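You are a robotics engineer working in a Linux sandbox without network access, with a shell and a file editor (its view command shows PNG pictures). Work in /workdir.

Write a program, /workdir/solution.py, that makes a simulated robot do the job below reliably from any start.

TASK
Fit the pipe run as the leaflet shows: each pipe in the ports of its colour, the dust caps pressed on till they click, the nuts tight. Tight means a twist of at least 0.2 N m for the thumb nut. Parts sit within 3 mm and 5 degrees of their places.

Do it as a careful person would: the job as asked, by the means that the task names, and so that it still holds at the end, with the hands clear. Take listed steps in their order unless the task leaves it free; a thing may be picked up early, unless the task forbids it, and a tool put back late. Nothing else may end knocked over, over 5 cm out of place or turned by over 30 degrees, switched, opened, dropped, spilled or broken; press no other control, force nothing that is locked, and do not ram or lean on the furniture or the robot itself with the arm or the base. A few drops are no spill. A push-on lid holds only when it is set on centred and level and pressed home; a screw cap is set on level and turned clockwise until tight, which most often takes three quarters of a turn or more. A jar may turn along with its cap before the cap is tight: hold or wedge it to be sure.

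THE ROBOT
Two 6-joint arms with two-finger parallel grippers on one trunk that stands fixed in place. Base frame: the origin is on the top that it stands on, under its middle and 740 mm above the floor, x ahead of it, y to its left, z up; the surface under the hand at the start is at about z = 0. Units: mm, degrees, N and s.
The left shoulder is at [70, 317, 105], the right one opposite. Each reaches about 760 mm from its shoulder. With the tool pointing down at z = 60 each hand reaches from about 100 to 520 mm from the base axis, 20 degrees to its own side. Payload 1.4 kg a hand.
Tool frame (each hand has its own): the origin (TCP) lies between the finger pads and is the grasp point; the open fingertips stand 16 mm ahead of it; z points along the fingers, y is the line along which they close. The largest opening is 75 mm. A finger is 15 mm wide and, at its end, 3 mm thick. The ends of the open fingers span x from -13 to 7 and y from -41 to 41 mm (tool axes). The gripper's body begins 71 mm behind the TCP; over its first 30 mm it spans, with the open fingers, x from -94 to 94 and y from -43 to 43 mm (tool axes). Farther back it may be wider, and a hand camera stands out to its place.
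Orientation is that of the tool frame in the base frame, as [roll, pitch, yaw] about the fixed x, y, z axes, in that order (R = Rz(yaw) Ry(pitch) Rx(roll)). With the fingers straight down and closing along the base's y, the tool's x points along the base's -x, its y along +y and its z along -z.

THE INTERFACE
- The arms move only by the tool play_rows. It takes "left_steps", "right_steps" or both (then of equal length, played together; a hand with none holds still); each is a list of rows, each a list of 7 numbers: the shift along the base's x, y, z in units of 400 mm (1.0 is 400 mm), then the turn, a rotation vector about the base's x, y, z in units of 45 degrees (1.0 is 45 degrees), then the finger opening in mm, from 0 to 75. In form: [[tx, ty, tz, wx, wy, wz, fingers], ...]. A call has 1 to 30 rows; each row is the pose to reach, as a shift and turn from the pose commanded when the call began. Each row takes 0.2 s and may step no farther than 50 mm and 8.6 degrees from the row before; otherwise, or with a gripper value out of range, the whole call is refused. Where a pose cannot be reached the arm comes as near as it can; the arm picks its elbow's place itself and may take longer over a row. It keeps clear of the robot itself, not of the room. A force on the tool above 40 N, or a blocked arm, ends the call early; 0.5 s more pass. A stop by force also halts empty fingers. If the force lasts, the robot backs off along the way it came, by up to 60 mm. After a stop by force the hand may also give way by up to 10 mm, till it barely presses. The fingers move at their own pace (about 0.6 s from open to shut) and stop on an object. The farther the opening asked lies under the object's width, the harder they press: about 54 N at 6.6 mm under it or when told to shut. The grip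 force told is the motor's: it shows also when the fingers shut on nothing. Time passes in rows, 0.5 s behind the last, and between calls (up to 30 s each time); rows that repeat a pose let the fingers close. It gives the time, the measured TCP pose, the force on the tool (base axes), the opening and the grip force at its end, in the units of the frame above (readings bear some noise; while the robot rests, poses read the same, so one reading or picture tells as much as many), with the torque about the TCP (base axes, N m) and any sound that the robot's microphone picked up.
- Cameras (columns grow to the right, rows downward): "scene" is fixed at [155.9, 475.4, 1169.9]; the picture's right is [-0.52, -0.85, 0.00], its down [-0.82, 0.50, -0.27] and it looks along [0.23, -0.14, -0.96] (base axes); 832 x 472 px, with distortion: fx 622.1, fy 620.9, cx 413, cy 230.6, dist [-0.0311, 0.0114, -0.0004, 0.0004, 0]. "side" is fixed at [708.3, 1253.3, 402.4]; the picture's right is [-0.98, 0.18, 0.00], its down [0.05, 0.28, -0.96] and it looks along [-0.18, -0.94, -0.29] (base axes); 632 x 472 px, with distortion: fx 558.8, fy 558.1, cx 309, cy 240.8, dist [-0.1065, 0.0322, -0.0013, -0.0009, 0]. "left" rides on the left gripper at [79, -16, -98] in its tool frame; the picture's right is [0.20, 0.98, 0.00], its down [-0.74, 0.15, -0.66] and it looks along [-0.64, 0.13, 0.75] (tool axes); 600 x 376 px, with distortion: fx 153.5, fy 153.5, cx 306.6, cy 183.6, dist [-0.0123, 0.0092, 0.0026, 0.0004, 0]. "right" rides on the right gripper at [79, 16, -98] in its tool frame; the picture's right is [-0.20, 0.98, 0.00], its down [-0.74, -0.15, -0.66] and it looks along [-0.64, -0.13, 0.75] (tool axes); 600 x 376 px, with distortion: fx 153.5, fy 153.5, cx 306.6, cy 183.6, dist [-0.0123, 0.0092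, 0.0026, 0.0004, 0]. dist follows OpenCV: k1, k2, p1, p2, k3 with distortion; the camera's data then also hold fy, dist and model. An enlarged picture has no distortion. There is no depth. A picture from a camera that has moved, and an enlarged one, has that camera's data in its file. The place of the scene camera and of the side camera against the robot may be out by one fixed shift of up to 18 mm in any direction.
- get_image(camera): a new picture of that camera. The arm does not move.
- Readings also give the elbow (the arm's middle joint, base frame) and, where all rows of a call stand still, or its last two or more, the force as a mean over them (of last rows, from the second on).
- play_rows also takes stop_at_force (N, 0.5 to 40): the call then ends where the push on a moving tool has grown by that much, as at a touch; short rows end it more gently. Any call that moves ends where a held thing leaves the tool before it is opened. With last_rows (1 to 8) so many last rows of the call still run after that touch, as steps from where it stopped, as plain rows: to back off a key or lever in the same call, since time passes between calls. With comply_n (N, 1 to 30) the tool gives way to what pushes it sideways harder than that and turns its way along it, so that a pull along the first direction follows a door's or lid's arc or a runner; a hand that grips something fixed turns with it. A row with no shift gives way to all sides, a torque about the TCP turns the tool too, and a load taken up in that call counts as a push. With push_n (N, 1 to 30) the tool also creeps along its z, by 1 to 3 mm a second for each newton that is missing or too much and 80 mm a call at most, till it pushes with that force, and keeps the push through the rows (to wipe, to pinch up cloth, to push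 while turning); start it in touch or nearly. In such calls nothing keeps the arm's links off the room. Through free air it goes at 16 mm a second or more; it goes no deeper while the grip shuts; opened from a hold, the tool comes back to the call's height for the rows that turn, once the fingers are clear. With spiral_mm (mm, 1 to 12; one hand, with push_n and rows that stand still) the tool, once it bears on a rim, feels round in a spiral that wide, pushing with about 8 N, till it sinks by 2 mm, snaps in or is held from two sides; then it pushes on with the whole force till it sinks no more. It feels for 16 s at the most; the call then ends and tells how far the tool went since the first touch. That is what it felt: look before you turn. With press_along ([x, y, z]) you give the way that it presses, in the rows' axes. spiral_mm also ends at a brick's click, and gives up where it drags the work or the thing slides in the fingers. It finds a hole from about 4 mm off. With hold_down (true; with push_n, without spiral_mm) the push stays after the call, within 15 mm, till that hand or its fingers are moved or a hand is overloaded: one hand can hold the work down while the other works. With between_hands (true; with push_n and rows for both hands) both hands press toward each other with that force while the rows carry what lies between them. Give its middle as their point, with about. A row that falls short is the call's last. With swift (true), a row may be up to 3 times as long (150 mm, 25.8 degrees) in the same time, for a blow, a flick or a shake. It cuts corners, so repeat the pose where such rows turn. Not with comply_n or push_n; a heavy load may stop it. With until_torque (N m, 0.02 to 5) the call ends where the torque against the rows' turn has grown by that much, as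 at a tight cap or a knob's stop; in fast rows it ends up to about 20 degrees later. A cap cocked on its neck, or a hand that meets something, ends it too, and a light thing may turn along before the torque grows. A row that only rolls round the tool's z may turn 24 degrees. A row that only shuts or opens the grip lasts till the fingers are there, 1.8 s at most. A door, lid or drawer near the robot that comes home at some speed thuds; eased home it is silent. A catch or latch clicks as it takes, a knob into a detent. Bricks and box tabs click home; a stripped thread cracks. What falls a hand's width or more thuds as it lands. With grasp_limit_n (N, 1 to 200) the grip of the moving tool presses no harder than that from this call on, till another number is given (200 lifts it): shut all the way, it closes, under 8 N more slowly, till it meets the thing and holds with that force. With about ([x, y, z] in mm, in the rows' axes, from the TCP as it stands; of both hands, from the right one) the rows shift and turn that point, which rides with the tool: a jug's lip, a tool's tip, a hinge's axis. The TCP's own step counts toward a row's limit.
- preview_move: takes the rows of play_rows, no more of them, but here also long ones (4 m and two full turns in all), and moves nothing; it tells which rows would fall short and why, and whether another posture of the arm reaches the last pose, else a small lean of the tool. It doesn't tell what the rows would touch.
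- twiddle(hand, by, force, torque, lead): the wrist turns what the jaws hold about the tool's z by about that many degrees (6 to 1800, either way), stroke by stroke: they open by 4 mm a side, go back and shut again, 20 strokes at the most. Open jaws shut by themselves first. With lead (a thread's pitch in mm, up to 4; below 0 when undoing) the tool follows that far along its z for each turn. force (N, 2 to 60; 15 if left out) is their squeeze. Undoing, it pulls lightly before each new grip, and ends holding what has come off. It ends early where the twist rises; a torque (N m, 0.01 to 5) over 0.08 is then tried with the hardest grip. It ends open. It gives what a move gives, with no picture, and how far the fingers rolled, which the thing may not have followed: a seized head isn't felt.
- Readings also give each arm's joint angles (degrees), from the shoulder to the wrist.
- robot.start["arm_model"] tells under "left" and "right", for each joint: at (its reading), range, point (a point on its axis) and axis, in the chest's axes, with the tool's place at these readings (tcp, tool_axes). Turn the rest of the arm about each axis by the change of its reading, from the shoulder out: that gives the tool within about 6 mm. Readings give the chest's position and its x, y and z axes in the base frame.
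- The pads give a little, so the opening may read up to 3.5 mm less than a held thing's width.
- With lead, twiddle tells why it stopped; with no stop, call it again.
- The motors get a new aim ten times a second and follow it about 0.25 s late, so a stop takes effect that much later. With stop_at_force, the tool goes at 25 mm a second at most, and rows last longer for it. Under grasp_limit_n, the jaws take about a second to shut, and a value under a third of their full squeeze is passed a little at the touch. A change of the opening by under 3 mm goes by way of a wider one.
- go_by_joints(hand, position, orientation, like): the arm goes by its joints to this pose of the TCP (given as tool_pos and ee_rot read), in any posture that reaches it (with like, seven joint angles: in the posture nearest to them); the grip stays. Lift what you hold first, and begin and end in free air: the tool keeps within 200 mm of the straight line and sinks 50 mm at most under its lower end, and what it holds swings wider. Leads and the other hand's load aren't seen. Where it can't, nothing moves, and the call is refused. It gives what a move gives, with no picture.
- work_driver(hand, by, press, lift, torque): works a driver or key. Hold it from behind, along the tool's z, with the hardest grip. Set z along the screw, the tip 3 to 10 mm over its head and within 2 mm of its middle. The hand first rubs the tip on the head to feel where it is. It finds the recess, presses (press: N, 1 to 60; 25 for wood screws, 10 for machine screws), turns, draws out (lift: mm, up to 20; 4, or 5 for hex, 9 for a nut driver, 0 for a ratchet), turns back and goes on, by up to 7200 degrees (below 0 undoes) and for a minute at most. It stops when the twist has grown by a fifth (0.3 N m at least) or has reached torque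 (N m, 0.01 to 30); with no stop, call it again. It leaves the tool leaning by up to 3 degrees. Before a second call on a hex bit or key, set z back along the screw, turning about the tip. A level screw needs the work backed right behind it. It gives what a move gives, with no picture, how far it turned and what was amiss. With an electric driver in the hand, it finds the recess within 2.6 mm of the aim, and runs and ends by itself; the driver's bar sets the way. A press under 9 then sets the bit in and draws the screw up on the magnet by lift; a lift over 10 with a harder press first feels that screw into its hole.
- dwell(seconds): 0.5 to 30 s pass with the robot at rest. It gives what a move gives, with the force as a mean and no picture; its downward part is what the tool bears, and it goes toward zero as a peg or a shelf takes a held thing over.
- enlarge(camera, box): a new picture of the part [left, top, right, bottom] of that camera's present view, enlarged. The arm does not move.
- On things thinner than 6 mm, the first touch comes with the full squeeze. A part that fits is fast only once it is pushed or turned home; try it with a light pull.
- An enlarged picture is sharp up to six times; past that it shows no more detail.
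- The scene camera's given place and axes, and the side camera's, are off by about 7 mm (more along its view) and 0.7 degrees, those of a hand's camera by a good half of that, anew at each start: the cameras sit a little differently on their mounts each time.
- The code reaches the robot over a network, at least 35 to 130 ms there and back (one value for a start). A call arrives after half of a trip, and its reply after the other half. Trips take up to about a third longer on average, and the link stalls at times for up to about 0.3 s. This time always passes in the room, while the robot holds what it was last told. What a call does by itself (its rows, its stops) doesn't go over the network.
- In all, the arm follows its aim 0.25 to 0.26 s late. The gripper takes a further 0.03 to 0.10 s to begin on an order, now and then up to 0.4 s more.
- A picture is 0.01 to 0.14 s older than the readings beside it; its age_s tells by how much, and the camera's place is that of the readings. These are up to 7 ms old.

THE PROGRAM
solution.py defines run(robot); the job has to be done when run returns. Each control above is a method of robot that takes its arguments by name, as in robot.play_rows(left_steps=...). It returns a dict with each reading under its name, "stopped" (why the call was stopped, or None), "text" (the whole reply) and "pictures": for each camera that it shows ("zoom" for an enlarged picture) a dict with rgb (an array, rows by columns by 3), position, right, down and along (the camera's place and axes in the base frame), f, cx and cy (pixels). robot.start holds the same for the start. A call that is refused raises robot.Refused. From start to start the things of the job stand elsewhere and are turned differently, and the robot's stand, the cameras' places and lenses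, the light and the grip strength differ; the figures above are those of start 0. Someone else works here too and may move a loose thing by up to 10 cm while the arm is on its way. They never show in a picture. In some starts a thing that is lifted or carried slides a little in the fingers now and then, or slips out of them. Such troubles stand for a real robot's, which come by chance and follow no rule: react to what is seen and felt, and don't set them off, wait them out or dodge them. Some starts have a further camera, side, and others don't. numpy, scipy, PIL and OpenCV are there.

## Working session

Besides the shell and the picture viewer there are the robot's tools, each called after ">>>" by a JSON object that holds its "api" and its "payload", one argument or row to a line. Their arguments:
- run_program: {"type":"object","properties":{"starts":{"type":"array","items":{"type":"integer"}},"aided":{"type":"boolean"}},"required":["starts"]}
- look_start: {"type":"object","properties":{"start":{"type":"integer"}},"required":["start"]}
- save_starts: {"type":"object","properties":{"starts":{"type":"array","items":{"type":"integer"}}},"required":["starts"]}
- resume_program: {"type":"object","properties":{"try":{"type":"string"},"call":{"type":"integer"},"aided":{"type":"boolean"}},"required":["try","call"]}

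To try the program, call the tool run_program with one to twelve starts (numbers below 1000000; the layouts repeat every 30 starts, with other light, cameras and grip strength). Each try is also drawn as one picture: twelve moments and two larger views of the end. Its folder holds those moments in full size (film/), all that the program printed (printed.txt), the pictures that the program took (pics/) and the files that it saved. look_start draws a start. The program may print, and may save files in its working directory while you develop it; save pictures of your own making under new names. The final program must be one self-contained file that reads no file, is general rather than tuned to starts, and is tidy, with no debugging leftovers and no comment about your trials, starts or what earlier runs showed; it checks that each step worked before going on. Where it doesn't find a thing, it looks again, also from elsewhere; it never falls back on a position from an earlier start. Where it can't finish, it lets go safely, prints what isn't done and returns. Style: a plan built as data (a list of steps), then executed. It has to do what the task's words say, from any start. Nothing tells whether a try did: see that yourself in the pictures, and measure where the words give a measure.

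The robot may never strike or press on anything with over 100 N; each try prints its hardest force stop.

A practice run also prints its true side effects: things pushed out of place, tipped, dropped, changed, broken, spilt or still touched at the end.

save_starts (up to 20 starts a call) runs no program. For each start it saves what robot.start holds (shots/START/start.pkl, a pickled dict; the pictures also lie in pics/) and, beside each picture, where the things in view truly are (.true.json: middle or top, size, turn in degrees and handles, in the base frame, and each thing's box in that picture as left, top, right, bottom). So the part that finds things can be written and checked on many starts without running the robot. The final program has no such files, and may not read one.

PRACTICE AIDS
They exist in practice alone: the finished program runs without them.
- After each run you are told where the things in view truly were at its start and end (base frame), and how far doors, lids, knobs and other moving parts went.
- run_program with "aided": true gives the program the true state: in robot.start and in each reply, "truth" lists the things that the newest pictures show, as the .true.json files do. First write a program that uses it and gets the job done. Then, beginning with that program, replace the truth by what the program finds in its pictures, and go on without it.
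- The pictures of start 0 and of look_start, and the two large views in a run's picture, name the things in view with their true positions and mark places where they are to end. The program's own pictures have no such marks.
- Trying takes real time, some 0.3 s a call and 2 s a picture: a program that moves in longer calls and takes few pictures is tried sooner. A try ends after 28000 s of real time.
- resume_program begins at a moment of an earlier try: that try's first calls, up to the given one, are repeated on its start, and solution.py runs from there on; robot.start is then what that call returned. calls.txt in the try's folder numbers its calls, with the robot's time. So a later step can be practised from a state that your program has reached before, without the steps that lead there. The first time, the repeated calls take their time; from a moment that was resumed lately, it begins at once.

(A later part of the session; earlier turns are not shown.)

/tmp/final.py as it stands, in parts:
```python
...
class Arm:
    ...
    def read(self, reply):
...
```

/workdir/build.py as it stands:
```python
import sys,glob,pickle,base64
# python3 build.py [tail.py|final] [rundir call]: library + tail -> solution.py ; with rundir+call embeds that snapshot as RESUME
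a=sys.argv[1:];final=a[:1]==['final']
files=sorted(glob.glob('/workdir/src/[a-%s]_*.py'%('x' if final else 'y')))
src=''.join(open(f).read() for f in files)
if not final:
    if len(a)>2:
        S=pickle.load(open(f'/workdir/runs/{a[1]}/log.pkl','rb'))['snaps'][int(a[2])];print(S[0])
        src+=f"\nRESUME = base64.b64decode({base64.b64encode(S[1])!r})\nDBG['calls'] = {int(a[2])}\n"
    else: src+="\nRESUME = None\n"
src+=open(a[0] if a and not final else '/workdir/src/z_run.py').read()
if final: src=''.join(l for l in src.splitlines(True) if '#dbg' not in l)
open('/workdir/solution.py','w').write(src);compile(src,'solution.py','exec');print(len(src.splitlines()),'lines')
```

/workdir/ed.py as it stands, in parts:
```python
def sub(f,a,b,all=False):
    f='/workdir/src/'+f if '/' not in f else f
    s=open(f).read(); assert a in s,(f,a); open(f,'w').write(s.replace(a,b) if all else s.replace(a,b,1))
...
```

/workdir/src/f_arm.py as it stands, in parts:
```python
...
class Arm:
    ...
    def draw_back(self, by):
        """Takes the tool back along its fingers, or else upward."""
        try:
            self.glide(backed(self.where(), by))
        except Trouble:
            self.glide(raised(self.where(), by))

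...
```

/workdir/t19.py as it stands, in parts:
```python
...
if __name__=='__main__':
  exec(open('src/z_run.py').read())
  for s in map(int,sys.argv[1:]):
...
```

```bash
cd /workdir && cat src/g_see.py src/g_seek.py | grep -v "#dbg$"
```

```text
# ---------------------------------------------------------------- looking

SCAN_POSTURES = np.array([(-25, 85, 85, 45, -100), (-25, 85, 85, -45, 100)], float)
QUARTERS = [(0, 0, 300, 188), (300, 0, 600, 188), (0, 188, 300, 376), (300, 188, 600, 376)]
FINGER_WINDOW = (210, 120, 410, 246)


def resting_spread(kind, T, shift, yaw, scale=1.0):
    """How a thing that rests at about this pose may lie, with its terms scaled. A pipe may stand in the tray or astride the plate."""
    standing = kind.stand and tilt_of(T) < 30
    return kind.lying(T, spread_of(shift, shift, *((8, 2.5, 4) if standing else (0.3, 0.1, 0.1)), yaw) * scale)


class Lookout:
    """Moves the arms about and looks at things with the hand cameras."""

    def __init__(self, robot, kinds):
        self.arms = [Arm(robot, hand) for hand in SIDE]
        self.scene = Scene(self.arms)
        self.fixture, self.tray, self.leaflet = (Thing(kind, np.eye(4)) for kind in (FIXTURE, TRAY, LEAFLET))
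        self.parts = [Thing(kind, np.eye(4)) for kind in kinds]
        self.chance = np.random.default_rng(0)

    def held_by(self, arm):
        return next((thing for thing in self.scene.things if thing.parent is arm), None)

    def travel(self, arm, q):
        """Takes the arm to these readings by a free way, once the other arm is at rest."""
        for other in self.arms:
            if other is not arm and np.abs(other.q - other.rest).max() > 3:
                self.go_round(other, other.rest)
        self.go_round(arm, q)

    def reaches(self, arm, q):
        """Takes the arm to a viewpoint that it can do without, and tells whether it got there."""
        try:
            self.travel(arm, q)
        except Trouble as trouble:
            return False
        return True

    def go_round(self, arm, q):
        held = self.held_by(arm)
        load = None if held is None else place_balls(held.pose, held.kind.balls)
        space = Space(self.scene, arm, arm.width, load=load)
        out, into = space.gate(arm.q), space.gate(q)
        way = space.route(out, into)
        if out is not arm.q:
            arm.follow([out], SLOW)
        arm.follow(way)
        if into is not q:
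            arm.follow([q], SLOW)

    def share_of(self, arm, picture, points, colour, but=None):
        """How far the picture shows this colour at those of the points that nothing hides, and how many of them these are."""
        camera = arm.camera()
        uv, rays = picture.pixels(place(inv(camera), points)), points - camera[:3, 3]
        depth = cast(self.scene.in_view(arm, but), camera[:3, 3], unit(rays))[0]
        seen = picture.inside(uv) & (depth > np.linalg.norm(rays, axis=1) - 3)
        like = likeness(sample(picture.rgb, uv[None])[0] * arm.gain, colour)
        return (like * seen).sum() / max(1, seen.sum()), seen.mean()

    def shows(self, arm, picture, thing, T):
        """Whether the thing's colour fills its outline at this pose, and ends there."""
        kind = thing.kind
        if kind.colour is None:
            return True
        for colour in np.outer(kind.shades, kind.colour):
            within, around = (self.share_of(arm, picture, kind.lifted(T, p), colour, thing) for p in (kind.inner, kind.outer))
            if within[1] > 0.3 and within[0] - around[0] > 0.3:
                return True
        return False

    def snap(self, arm, thing, points=None):
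        """A close picture of the thing, or of these points, wide enough for what is uncertain."""
        self.scene.drift(arm)
        H = self.scene.sensitivity(arm, thing)
        slack = 2 + 2 * np.sqrt(np.trace((H @ self.scene.cover @ H.T)[:3, :3]) / 3)
        return arm.picture(arm.window(thing.kind.around(thing.where(), slack) if points is None else points))

    def correct(self, arm, thing, picture, least=0.4, sure=0.0):
        """Corrects what is known by how the picture shows the thing, and tells whether it does.

        The edges' support must reach least. Where it is less than sure, the colour must be right too."""
        fit = self.scene.measure(arm, thing, picture)
        seen = fit.support >= least and fit.count >= 8 and (fit.support >= sure or self.shows(arm, picture, thing, fit.pose))
        if seen:
            self.scene.accept(arm, thing, fit)
        return seen

    def check_camera(self, arm):
        """Finds how the camera sits on its mount, from the fingers' outline."""
        for opening in (OPEN, 20.0):
            arm.set_grip(opening)
            fingers = Thing(Kind("fingers", gripper_solids(arm.width)), np.eye(4), arm)
            if not self.correct(arm, fingers, arm.picture(FINGER_WINDOW), 0.3):
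                raise Trouble(f"the {arm.hand} camera does not show the fingers")

    def wide_view(self, arm, windows):
        self.scene.drift(arm)
        pictures = [arm.picture(window) for window in windows]
        gains = [gain for gain in (picture.white_gain() for picture in pictures) if gain is not None]
        if gains:
            arm.gain = np.median(gains, 0)
        return pictures

    def sightings(self, arm, pictures, kind, count):
        """Poses at which a thing of this kind seems to stand, leaving out what is known to be something else."""
        beneath = (FIXTURE, TRAY, ROOM) if kind.stand else (ROOM,)
        known = [(t.kind.solids, t.where()) for t in self.scene.things if t.kind not in beneath and (t.kind is not kind or t.parent)]
        masks = [p.uncovered(arm.camera(), known + self.scene.robot_solids(arm)) for p in pictures]
        return match_pattern(pictures, masks, arm.camera(), arm.gain, kind, count)

    def identify(self, arm, thing, T):
        """Looks closely at a pose where the thing seems to stand, and notes it there if it does."""
        kind = thing.kind
        picture = arm.picture(arm.window(kind.around(T, 14)))
        views = [self.scene.view(arm, picture)]
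        spread = resting_spread(kind, T, 4, 2.5) + spread_of(0, 0, 1, 0.3, 0.3, 0) * (60 if kind is FIXTURE else 6)
        if kind is FIXTURE:
            fits = [fit_body(views, kind.solids, T @ half, spread) for half in kind.turns]
            colours = [self.port_colours(arm, picture, fit.pose) for fit in fits]
            fit, seen = fits[np.argmax(colours)], max(colours) > 0.1 + 2 * min(colours)
        else:
            fit = fit_body(views, kind.solids, T, spread)
            seen = self.shows(arm, picture, thing, fit.pose)
            if seen and kind.stand:
                legs = fit_details(views, kind.solids[LEGS], kind.solids, fit.pose)
                seen = legs.support > 0.3 and (legs.count > 13 or fit.support > 0.7) and place(fit.pose, kind.tips)[:, 2].min() > -12
        seen = seen and fit.support > (0.52 if "block" in kind.name else 0.4) and fit.count > 10
        if seen:
            upright = flat_pose(*fit.pose[:2, 3], kind.stand, yaw_of(fit.pose))
            self.scene.put(thing, upright, None, resting_spread(kind, upright, 40, 10))
            self.scene.accept(arm, thing, self.scene.measure(arm, thing, picture, start=fit.pose))
        return seen

    def port_colours(self, arm, picture, T):
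        """How well the rings around the ports have their colours with the plate at this pose."""
        shares = []
        for colour, (x, y) in PORTS.items():
            points = np.vstack([np.c_[ring(9.4) + (end * x, y), np.full(12, PORT_TOP + 0.3)] for end in (-1, 1)])
            shares.append(self.share_of(arm, picture, place(T, points), RGB[colour])[0])
        return np.mean(shares)

    def find_fixture(self):
        """Looks all round with the arms drawn in, since the walls are not known until the base plate is."""
        starts = [arm.q[0] for arm in self.arms]
        for swing in (0, -45, 45, -90, 90):
            for arm, start in zip(self.arms, starts):
                for posture in SCAN_POSTURES:
                    arm.follow([np.r_[np.clip(start + swing * SIDE[arm.hand], -120, 120), posture]])
                    arm.rest = arm.q
                    pictures = self.wide_view(arm, [(0, 0, 600, 376)])
                    if any(self.identify(arm, self.fixture, T) for T in self.sightings(arm, pictures, FIXTURE, 2)):
                        return
        raise Trouble("the base plate was not found")

    def get_bearings(self):
        for arm in self.arms:
            arm.anchor()
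            arm.follow([np.r_[arm.q[0], HOME[1:]]])
            arm.rest = arm.q
            self.check_camera(arm)
        self.find_fixture()
        leaning = carry_over(inv(pose(R=LEAFLET_PLACE[:3, :3])))
        self.scene.put(Thing(ROOM, np.eye(4)), np.eye(4), self.fixture, np.zeros((6, 6)))
        self.scene.put(self.tray, TRAY_PLACE, self.fixture, spread_of(5, 5, 0.3, 0.1, 0.1, 1))
        self.scene.put(self.leaflet, LEAFLET_PLACE, self.fixture, leaning @ spread_of(28, 16, 1, 0.7, 0.1, 4) @ leaning.T)
        for arm in self.arms:
            space = Space(self.scene, arm, OPEN)
            rest = max((np.r_[outward * SIDE[arm.hand], posture] for posture in REST_POSTURES for outward in (90, 60, 120)), key=space.gap)
            arm.follow(space.route(arm.q, rest))
            arm.rest = rest

    def viewpoints(self, points):
        """Free scanning postures of both arms, each with how well it shows each of the points and in which quarter."""
        tall = [(t.kind.solids, t.where()) for t in (self.leaflet,)]
        found = []
        for arm in self.arms:
            space = Space(self.scene, arm, arm.width)
            for q in (np.r_[base, posture] for base in range(-100, 101, 25) for posture in SCAN_POSTURES):
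                if space.gap(q) > 20:
                    camera = arm.camera(q)
                    uv, rays = arm.lens.pixels(place(inv(camera), points)), points - camera[:3, 3]
                    free = arm.lens.uncovered(camera, tall + self.scene.robot_solids(arm, q))
                    free = sample(cv2.erode(free, np.ones((13, 13)), borderValue=0), uv[None])[0]
                    quality = free * np.clip((-unit(rays)[:, 2] - 0.55) / 0.3, 0, 1)
                    found.append((arm, q, quality, (uv[:, 0] > 300) + 2 * (uv[:, 1] > 188)))
        return found

    def on_bench(self, point):
        x, y, _ = place(inv(self.fixture.where()), point)
        return np.abs(BENCH_AREA - (x, y)).sum(1).min() < 30

    def spot(self, arm, pictures):
        """Finds those of the missing parts that these pictures show."""
        for kind in dict.fromkeys(part.kind for part in sorted(self.missing(), key=lambda part: -part.kind.high[0])):
            alike = [part for part in self.parts if part.kind is kind]
            poses = [T for T in self.sightings(arm, pictures, kind, len(alike) + 2) if self.on_bench(T[:3, 3])]
            known = [part.where()[:2, 3] for part in alike if part in self.scene.things]
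            pairs = sorted((np.linalg.norm(T[:2, 3] - at), i, j) for i, T in enumerate(poses) for j, at in enumerate(known))
            matched = {}
            for distance, i, j in pairs:
                if distance < 40 and i not in matched and j not in matched.values():
                    matched[i] = j
            for i, T in enumerate(poses):
                wanted = [part for part in alike if part not in self.scene.things]
                if wanted and i not in matched:
                    self.identify(arm, wanted[0], T)

    def missing(self):
        return [part for part in self.parts if part not in self.scene.things]

    def forget(self, part):
        part.pose, part.parent = part.where(), None
        if part in self.scene.things:
            self.scene.drop(part)

    def scan(self, centre, reach):
        """Looks over the bench from one viewpoint after another, first within reach of centre. Gives the arm and its pictures."""
        points = place(self.fixture.where(), np.c_[BENCH_AREA, np.full(len(BENCH_AREA), 10.0)])
        need = 0.01 + np.exp(-0.5 * (np.linalg.norm(points[:, :2] - centre[:2], axis=1) / reach) ** 2)
        options = self.viewpoints(points)
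        for _ in range(min(14, len(options))):
            gains = [need @ quality / (250 + np.abs(q - arm.q).max()) for arm, q, quality, _ in options]
            arm, q, quality, quarter = options.pop(int(np.argmax(gains)))
            if self.reaches(arm, q):
                self.check_furniture(arm)
                worth = np.bincount(quarter, need * quality, 4)
                yield arm, self.wide_view(arm, [window for window, w in zip(QUARTERS, worth) if w >= 0.06 * worth.max()])
                need *= 1 - 0.85 * quality

    def survey(self):
        """Finds the parts that stand upright. The others are thought to be at the base plate, for want of a better guess."""
        for arm, pictures in self.scan(self.fixture.where()[:3, 3], 500.0):
            self.spot(arm, pictures)
            if not self.missing():
                break
        for part in self.missing():
            part.pose = self.fixture.where()

    def check_furniture(self, arm):
        """Takes a bearing on the base plate, and on the tray and the leaflet the first time that they show well."""
        free = arm.lens.uncovered(arm.camera(), self.scene.robot_solids(arm))
        for thing in (self.fixture, self.tray, self.leaflet):
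            uv = arm.lens.pixels(place(inv(arm.camera()), thing.kind.around(thing.where(), 0)))
            if not thing.fitted and sample(free, uv[None]).mean() > 0.6:
                thing.fitted = self.correct(arm, thing, self.snap(arm, thing)) and thing is not self.fixture


# ---------------------------------------------------------------- finding a part that may lie anywhere and any way up

VOXEL = 4.0
ROUND_TURNS = [turn((0, 0, yaw)) @ turn((0, tilt, 0))
               for tilt, step in ((0, 360), (45, 60), (90, 30), (135, 60), (180, 360)) for yaw in range(0, 360, step)]


class Trace(View):
    """A view with, for every other pixel, how far it shows a kind's colour where nothing known accounts for that."""

    def __init__(self, picture, camera, others, screens, gain, kind):
        super().__init__(picture, camera, others)
        self.kind, self.eye, (columns, rows) = kind, camera[:3, 3], picture.size // 2
        rays = picture.rays(2.0 * np.stack(np.meshgrid(np.arange(columns), np.arange(rows)), -1) + 0.5)
        depth, expected = cast(others, self.eye, unit(rays) @ camera[:3, :3].T)
        depth, rgb = np.minimum(depth, 2000), cv2.resize(picture.rgb, (columns, rows), interpolation=cv2.INTER_AREA) * gain
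        self.points = self.eye + (depth[:, None] - 12) * unit(rays) @ camera[:3, :3].T
        self.areas = (2 * depth / picture.focal[0]) ** 2 / np.linalg.norm(rays, axis=1) ** 3
        margin = np.ones((1 + 2 * int(np.ceil(2.0 / np.sqrt(np.median(self.areas)))),) * 2)
        free = cv2.resize(picture.uncovered(camera, screens), (columns, rows), interpolation=cv2.INTER_NEAREST)
        shown, telling = 0.0, 0.0
        for colour in np.outer(kind.shades, kind.colour):
            usable = cv2.erode(free * (np.nan_to_num(likeness(expected, colour), nan=1.0) < 0.1).reshape(rows, columns), margin)
            shown, telling = np.maximum(shown, usable * likeness(rgb, colour)), np.maximum(telling, usable)
        self.layers = np.dstack([shown, telling, depth.reshape(rows, columns)]).astype(np.float32)

    def leads(self):
        """The middles of the patches of colour that are large enough."""
        index = np.nonzero(self.layers[..., 0].ravel() > 0.5)[0]
        stride = 1 + len(index) // 1200
        points, areas = self.points[index[::stride]], self.areas[index[::stride]] * stride
        apart = np.linalg.norm(points[:, None, :2] - points[:, :2], axis=-1)
        near, found = apart < self.kind.high[0] + 10, []
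        while len(found) < 6 and (near @ areas).max(initial=0) > 0.15 * self.kind.area:
            patch = near[(near @ areas).argmax()] * areas
            found.append((patch @ points / patch.sum(), patch.sum() / self.kind.area))
            areas = areas * (patch == 0)
        return found

    def votes(self, points):
        """How far the colour shows at each of the points, and whether this view can tell."""
        uv = (self.picture.pixels(place(inv(self.camera), points)) - 0.5) / 2
        shown, telling, depth = np.moveaxis(sample(self.layers, uv), -1, 0)
        telling = (telling > 0.9) & (depth > np.linalg.norm(points - self.eye, axis=-1))
        return shown * telling, telling


def rough_poses(traces, kind, at, radius):
    """Poses, turned every way that is still open, that put a part where the views agree on its colour."""
    ticks = np.arange(-radius, radius, VOXEL)
    grid = np.stack(np.meshgrid(at[0] + ticks, at[1] + ticks, np.arange(2.0, 135.0, VOXEL), indexing="ij"), -1)
    shown, telling = np.sum([trace.votes(grid.reshape(len(ticks), -1, 3)) for trace in traces], 0)
    evidence = ndimage.gaussian_filter(((shown / np.maximum(telling, 2)) ** 2).reshape(grid.shape[:3]), 1.3 if kind.round else 0.9)
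    if evidence.max() < 0.08:
        return []
    if kind.round:
        middle, turns = grid.reshape(-1, 3)[evidence.argmax()], ROUND_TURNS
    else:
        likely = grid[evidence > 0.4 * evidence.max()]
        first, second = likely[np.random.default_rng(0).integers(len(likely), size=(2, 500))]
        axes = unit(second - first + 1e-3)
        middles = first[:, None] + axes[:, None] * np.arange(-kind.high[0], kind.high[0], 3.0)[:, None]

        def mean_at(places):
            points = middles[:, :, None] + axes[:, None, None] * np.unique(places)[:, None]
            return ndimage.map_coordinates(evidence, np.moveaxis(points - grid[0, 0, 0], -1, 0) / VOXEL, order=1).mean(-1)
        score = mean_at(kind.inner[:, 0]) - 0.8 * mean_at(kind.outer[np.abs(kind.outer[:, 1]) < 10, 0])
        line, step = np.unravel_index(score.argmax(), score.shape)
        middle, side = middles[line, step], unit(np.cross(UP, axes[line]) + 1e-6)
        turns = [np.c_[axes[line], side, np.cross(axes[line], side)] @ turn((roll, 0, 0)) for roll in range(0, 360, 30)]
    poses = [pose(middle - R @ kind.middle, R) for R in turns]
    return [T for T in poses if kind.lowest(T) > -14]


def aligned(views, solids, T):
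    """The views, with each camera moved by the few millimetres that bring its picture onto a body at this pose."""
    slack = spread_of(1.2, 1.2, 1.2, 0.1, 0.3, 0.3)
    return [View(view.picture, T @ inv(fit_body([view], solids, T, slack, tries=1).pose) @ view.camera, view.others) for view in views]


def clearances(kind, T, supports):
    """Points all over a part at this pose, and how far each is from the bench or the nearest of these obstacles."""
    points = place(T, kind.rim)
    return points, np.minimum(points[:, 2], supports.distances(points).min(0))


def landings(kind, T, supports):
    """The pose, and where it ends when lowered onto the next thing or onto the bench, as far as these differ."""
    low = T
    for _ in range(6):
        low = raised(low, -max(0.0, clearances(kind, low, supports)[1].min() + 1.5))
    return list({round(kind.lowest(each) / 8): each for each in (T, low, kind.grounded(T))}.values())


def is_steady(kind, T, supports):
    """Whether a part at this pose rests on something with its centre over it. Only an upright part can sit over a pin."""
    points, gaps = clearances(kind, T, supports)
    borne = ((points[gaps < 4] - points.mean(0))[:, :2] @ ring(1.0).T).max(0, initial=-9).min() > -1
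    return borne and (gaps.min() > -6 or tilt_of(T) < 10)


def spread_about_middle(kind):
    """How far a rough pose may be out."""
    about_middle = carry_over(pose(kind.middle))
    return about_middle @ (spread_of(3.5, 3.5, 3.5, 10, 10, 0.01) if kind.round else spread_of(7, 3, 3, 10, 2, 2)) @ about_middle.T


def fit_pipe(traces, kind, poses):
    """Fits a pipe's bar, and then finds from its legs alone how it is rolled about that."""
    bar = fit_body(traces, kind.solids[BAR], poses[0], spread_of(6, 2.5, 2.5, 0.01, 2, 2)).pose
    views = aligned(traces, kind.solids[BAR], bar)
    bar = fit_body(views, kind.solids[BAR], bar, spread_about_middle(kind), start=bar).pose
    poses = [bar @ pose(R=turn((roll + np.degrees(np.arctan2(-bar[2, 1], bar[2, 2])), 0, 0))) for roll in range(0, 360, 3)]
    legs = [(fit_details(views, kind.solids[LEGS], kind.solids, T), T) for T in poses if kind.lowest(T) > -8]
    if not legs:
        return None
    _, T = max(legs, key=lambda each: each[0].count * (each[0].support - 0.15))
    return fit_body(views, kind.solids, T, spread_of(0.3, 0.3, 0.3, 0.5, 0.1, 0.1), start=T)


def fit_lump(traces, kind, poses):
    """Fits a cap, a nut or a block from each of some rough poses and also turned over, and gives the likeliest fit."""
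    supports, spread = Obstacles([(solids, T, 0.0) for solids, T in traces[-1].others]), spread_about_middle(kind)

    def merit(fit):
        likely = 0.94 + 0.04 * is_steady(kind, fit.pose, supports) + 0.02 * (abs(wrap(tilt_of(fit.pose), 90)) < 8)
        return fit.count * (likely * fit.support - 0.2) if kind.lowest(fit.pose) > -7 else -np.inf
    poses = [each for T in poses for each in landings(kind, T, supports)]
    fits = sorted((fit_body(traces, kind.details, T, spread, tries=2) for T in poses), key=merit)[-3:]
    over = pose(kind.middle, turn((180, 0, 0))) @ pose(-kind.middle)
    poses = [fit.pose @ flip for fit in fits for flip in (np.eye(4), over)]
    fits = [fit_body(aligned(traces, kind.details, T), kind.details, T, spread, start=T) for T in poses]
    return max((fit for fit in fits if merit(fit) > 0), key=merit, default=None)


def fit_anyhow(traces, kind, at, radius):
    """The pose that the views show best for a part that lies any way up near this point, or None."""
    poses = rough_poses(traces, kind, at, radius) if traces else []
    return (fit_pipe if kind.stand else fit_lump)(traces, kind, poses) if poses else None


def settled(kind, T):
    """A part's pose as it rests, and whether that is flat on the bench. A round part's spin is dropped."""
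    if kind.round:
        side = unit(np.cross(UP, T[:3, 2]) + (0.0, 1e-4, 0.0))
        T = pose(T[:3, 3], np.c_[np.cross(side, T[:3, 2]), side, T[:3, 2]])
    flat = kind.tipped(T)
    on_bench = np.linalg.norm(place(flat, kind.rim) - place(T, kind.rim), axis=1).max() < 4.5
    return (flat if on_bench else T), on_bench


class Seeker(Lookout):
    """Finds parts that have been dropped, knocked over or moved."""

    def trace(self, arm, picture, kind):
        screens = self.scene.robot_solids(arm) + [(LEAFLET.solids, self.leaflet.where())]
        return Trace(picture, arm.camera(), self.scene.in_view(arm), screens, arm.gain, kind)

    def vantage_points(self, thing, at, radius):
        """An arm and four free postures in which its camera sees all within radius of a point, each from another side."""
        targets, best, most = at + np.c_[np.vstack([ring(3, 3), ring(0.5 * radius, 6)]), np.zeros(9)], (None, []), 0.0
        known = [(t.kind.solids, t.where()) for t in self.scene.things if t is not thing and t.kind is not ROOM]
        for arm in self.arms:
            space, to_tool, found = Space(self.scene, arm, arm.width), inv(arm.camera()) @ arm.where(), []
            for attempt in range(1500):
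                R = turn(self.chance.uniform(0, 360) * UP) @ turn(self.chance.normal(0, (20, 20, 0))) @ TOOL_DOWN @ to_tool[:3, :3].T
                way = -R @ unit(arm.lens.rays(self.chance.uniform((130, 45), (470, 190)))[0])
                distance = self.chance.uniform(150, max(280, attempt / 2.5)) + radius / 2
                tool = pose(at + distance * way, R) @ to_tool
                q = arm.joints(tool)
                if len(found) < 70 and way[2] > 0.5 - attempt / 1e4 and tool[2, 3] > at[2] + 75 and joint_room(q) > 5 and space.gap(q) > 18:
                    rays = targets - at - distance * way
                    depth = cast(known + self.scene.robot_solids(arm, q), at + distance * way, unit(rays))[0]
                    seen = np.mean(depth > np.linalg.norm(rays, axis=1) - 12)
                    found.append((q, way, seen ** 2 * np.exp(-((way[2] - 0.8) / 0.3) ** 2) / distance))
            if len(found) > 3:
                postures, ways, worths = (np.array(column) for column in zip(*found))
                chosen, total = [], 0.0
                for _ in range(4):
                    chosen.append(worths.argmax())
                    total += worths.max() * (1.0 if np.abs(arm.q - arm.rest).max() > 3 else 0.75)
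                    worths = worths * np.minimum(np.linalg.norm(ways - ways[chosen[-1]], axis=1), 1.0)
                if total > most:
                    best, most = (arm, sorted(postures[chosen], key=lambda q: q[5])), total
        return best

    def circle(self, thing, at, radius):
        """Goes round a point. Gives the arm and a picture of all within radius of it, from each side."""
        arm, postures = self.vantage_points(thing, at, radius)
        for _ in filter(lambda q: self.reaches(arm, q), postures):
            self.forget(thing)
            self.check_furniture(arm)
            yield arm, self.wide_view(arm, [arm.window(at + radius * np.c_[ring(1.0), np.tile((-0.2, 0.3), 6)])])

    def examine(self, thing, at):
        """Looks at a place from all round, and again at what seems to be the thing. Notes how it lies if it is there."""
        kind, radius, traces = thing.kind, 1.3 * thing.kind.high[0] + 28, []
        for least in (0.25, 0.44):
            traces += [self.trace(arm, picture, kind) for arm, (picture,) in self.circle(thing, at, radius)]
            fit = fit_anyhow(traces, kind, at, radius)
            if fit is None or fit.support < least or fit.count < 20 * len(traces):
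                return False
            at = place(fit.pose, kind.middle)
        T, on_bench = settled(kind, fit.pose)
        self.scene.put(thing, T, None, kind.lying(T, spread_of(3, 3, 0.3, 0.3, 0.3, 3) if on_bench else spread_of(3, 3, 2, 2, 2, 3)))
        return True

    def seek(self, thing):
        """Looks for a part around where it was last thought to be, and then all over the bench."""
        kind, tried, thing.examined = thing.kind, [], True
        last = np.r_[thing.where()[:2, 3], 15.0]
        for arm, pictures in itertools.chain(self.circle(thing, last, 170.0), self.scan(last, 250.0)):
            self.forget(thing)
            leads = [lead for picture in pictures for lead in self.trace(arm, picture, kind).leads() if self.on_bench(lead[0])]
            for at, _ in sorted(leads, key=lambda lead: np.linalg.norm(lead[0] - last) / 150 + abs(np.log(lead[1])))[:2]:
                if len(tried) < 12 and all(np.linalg.norm(at - other) > 20 + kind.high[0] / 4 for other in tried):
                    tried.append(at)
                    if self.examine(thing, at):
                        return
        self.forget(thing)
```

```bash
cd /workdir && grep -n "def reaches" -A9 src/g_see.py && cat > p13.py <<'E'
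from ed import sub
import re
s=open('src/g_see.py').read()
s2=re.sub(r'        except Trouble as trouble:\n(.*)trouble(.*#dbg\n)            return False',r'        except Trouble:\n\1traceback.format_exc()[-90:]\2            return False',s)
assert s2!=s;open('src/g_see.py','w').write(s2)
sub('src/z_run.py','''    except Trouble as trouble:
        print(f"Stopped, since {trouble}.")
''','''    except (Trouble, robot.Refused) as trouble:
        print(f"Stopped, since {trouble}.")
''')
E
python3 p13.py; grep -n "def reaches" -A9 src/g_see.py | grep dbg; grep -n "class Counted" -A14 src/y_dbg.py; grep -n "moment" mock.py | wc -l; sed -n 8,16p mock.py | cut -c1-420
```

```text
36:    def reaches(self, arm, q):
37-        """Takes the arm to a viewpoint that it can do without, and tells whether it got there."""
38-        try:
39-            self.travel(arm, q)
40-        except Trouble as trouble:
41-            dbg("TROUBLE viewpoint", trouble)  #dbg
42-            return False
43-        return True
44-
45-    def go_round(self, arm, q):
41-            dbg("TROUBLE viewpoint", traceback.format_exc()[-90:])  #dbg
9:class Counted:
10-    def __init__(self, robot):
11-        self._robot, self.start, self.Refused = robot, robot.start, robot.Refused
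12-
13-    def __getattr__(self, name):
14-        def call(**k):
15-            DBG["calls"] += 1
16-            r = getattr(self._robot, name)(**k)
17-            DBG["t"] = r.get("t", DBG["t"])
18-            if name == "enlarge" and r.get("truth"): DBG["truth"][DBG["calls"]] = r["truth"]
19-            return r
20-        return call
21-
22-
23-def dbg(*a):
1
    def reply(s):
        r=dict(t=s.t,stopped=None,text='');s.n+=1
        for h in SIDE:
            T=forward(h,s.q[h]);q=s.q[h];k=-SIDE[h]
            r.update({h+'_tool_pos':T[:3,3].round(1),h+'_ee_rot':Rotation.from_matrix(T[:3,:3]).as_euler('xyz',degrees=True).round(1),h+'_joint angles':np.round([k*q[0],q[1],0,q[2],q[3],90-k*q[4],-k*q[5]],1),h+'_grip_width':s.w[h],h+'_grasp_force':0,h+'_force':[0,0,0],h+'_moment':[0,0,0]})
        return r
    def go(s,h,T):
        s.cmd[h]=T;c=inverse(h,T);s.q[h]=np.clip(s.q[h],c-friction_lag(c,.9),c-friction_lag(c,-.9))
    def go_by_joints(s,hand,position,orientation):
```

```bash
cd /workdir && python3 build.py final && python3 lint.py solution.py | head -5; python3 build.py && timeout 500 python3 t21.py 7 2>&1 | tail -3 | cut -c1-400; rm -rf src_020; cp -r src src_020
```

```text
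2625 lines
unused global run
unused local outline eye
undefined []
long lines [(682, 134), (747, 134), (792, 140), (795, 137), (816, 133), (842, 137), (844, 134), (862, 140), (872, 140), (1250, 143), (1399, 134), (1500, 133), (1519, 133), (1561, 139), (1718, 135), (1806, 133), (1811, 140), (1845, 133), (1967, 133), (2149, 134)]
2625 lines
2771 lines
7 1556.60000000016 717 49.788241147994995 []
```

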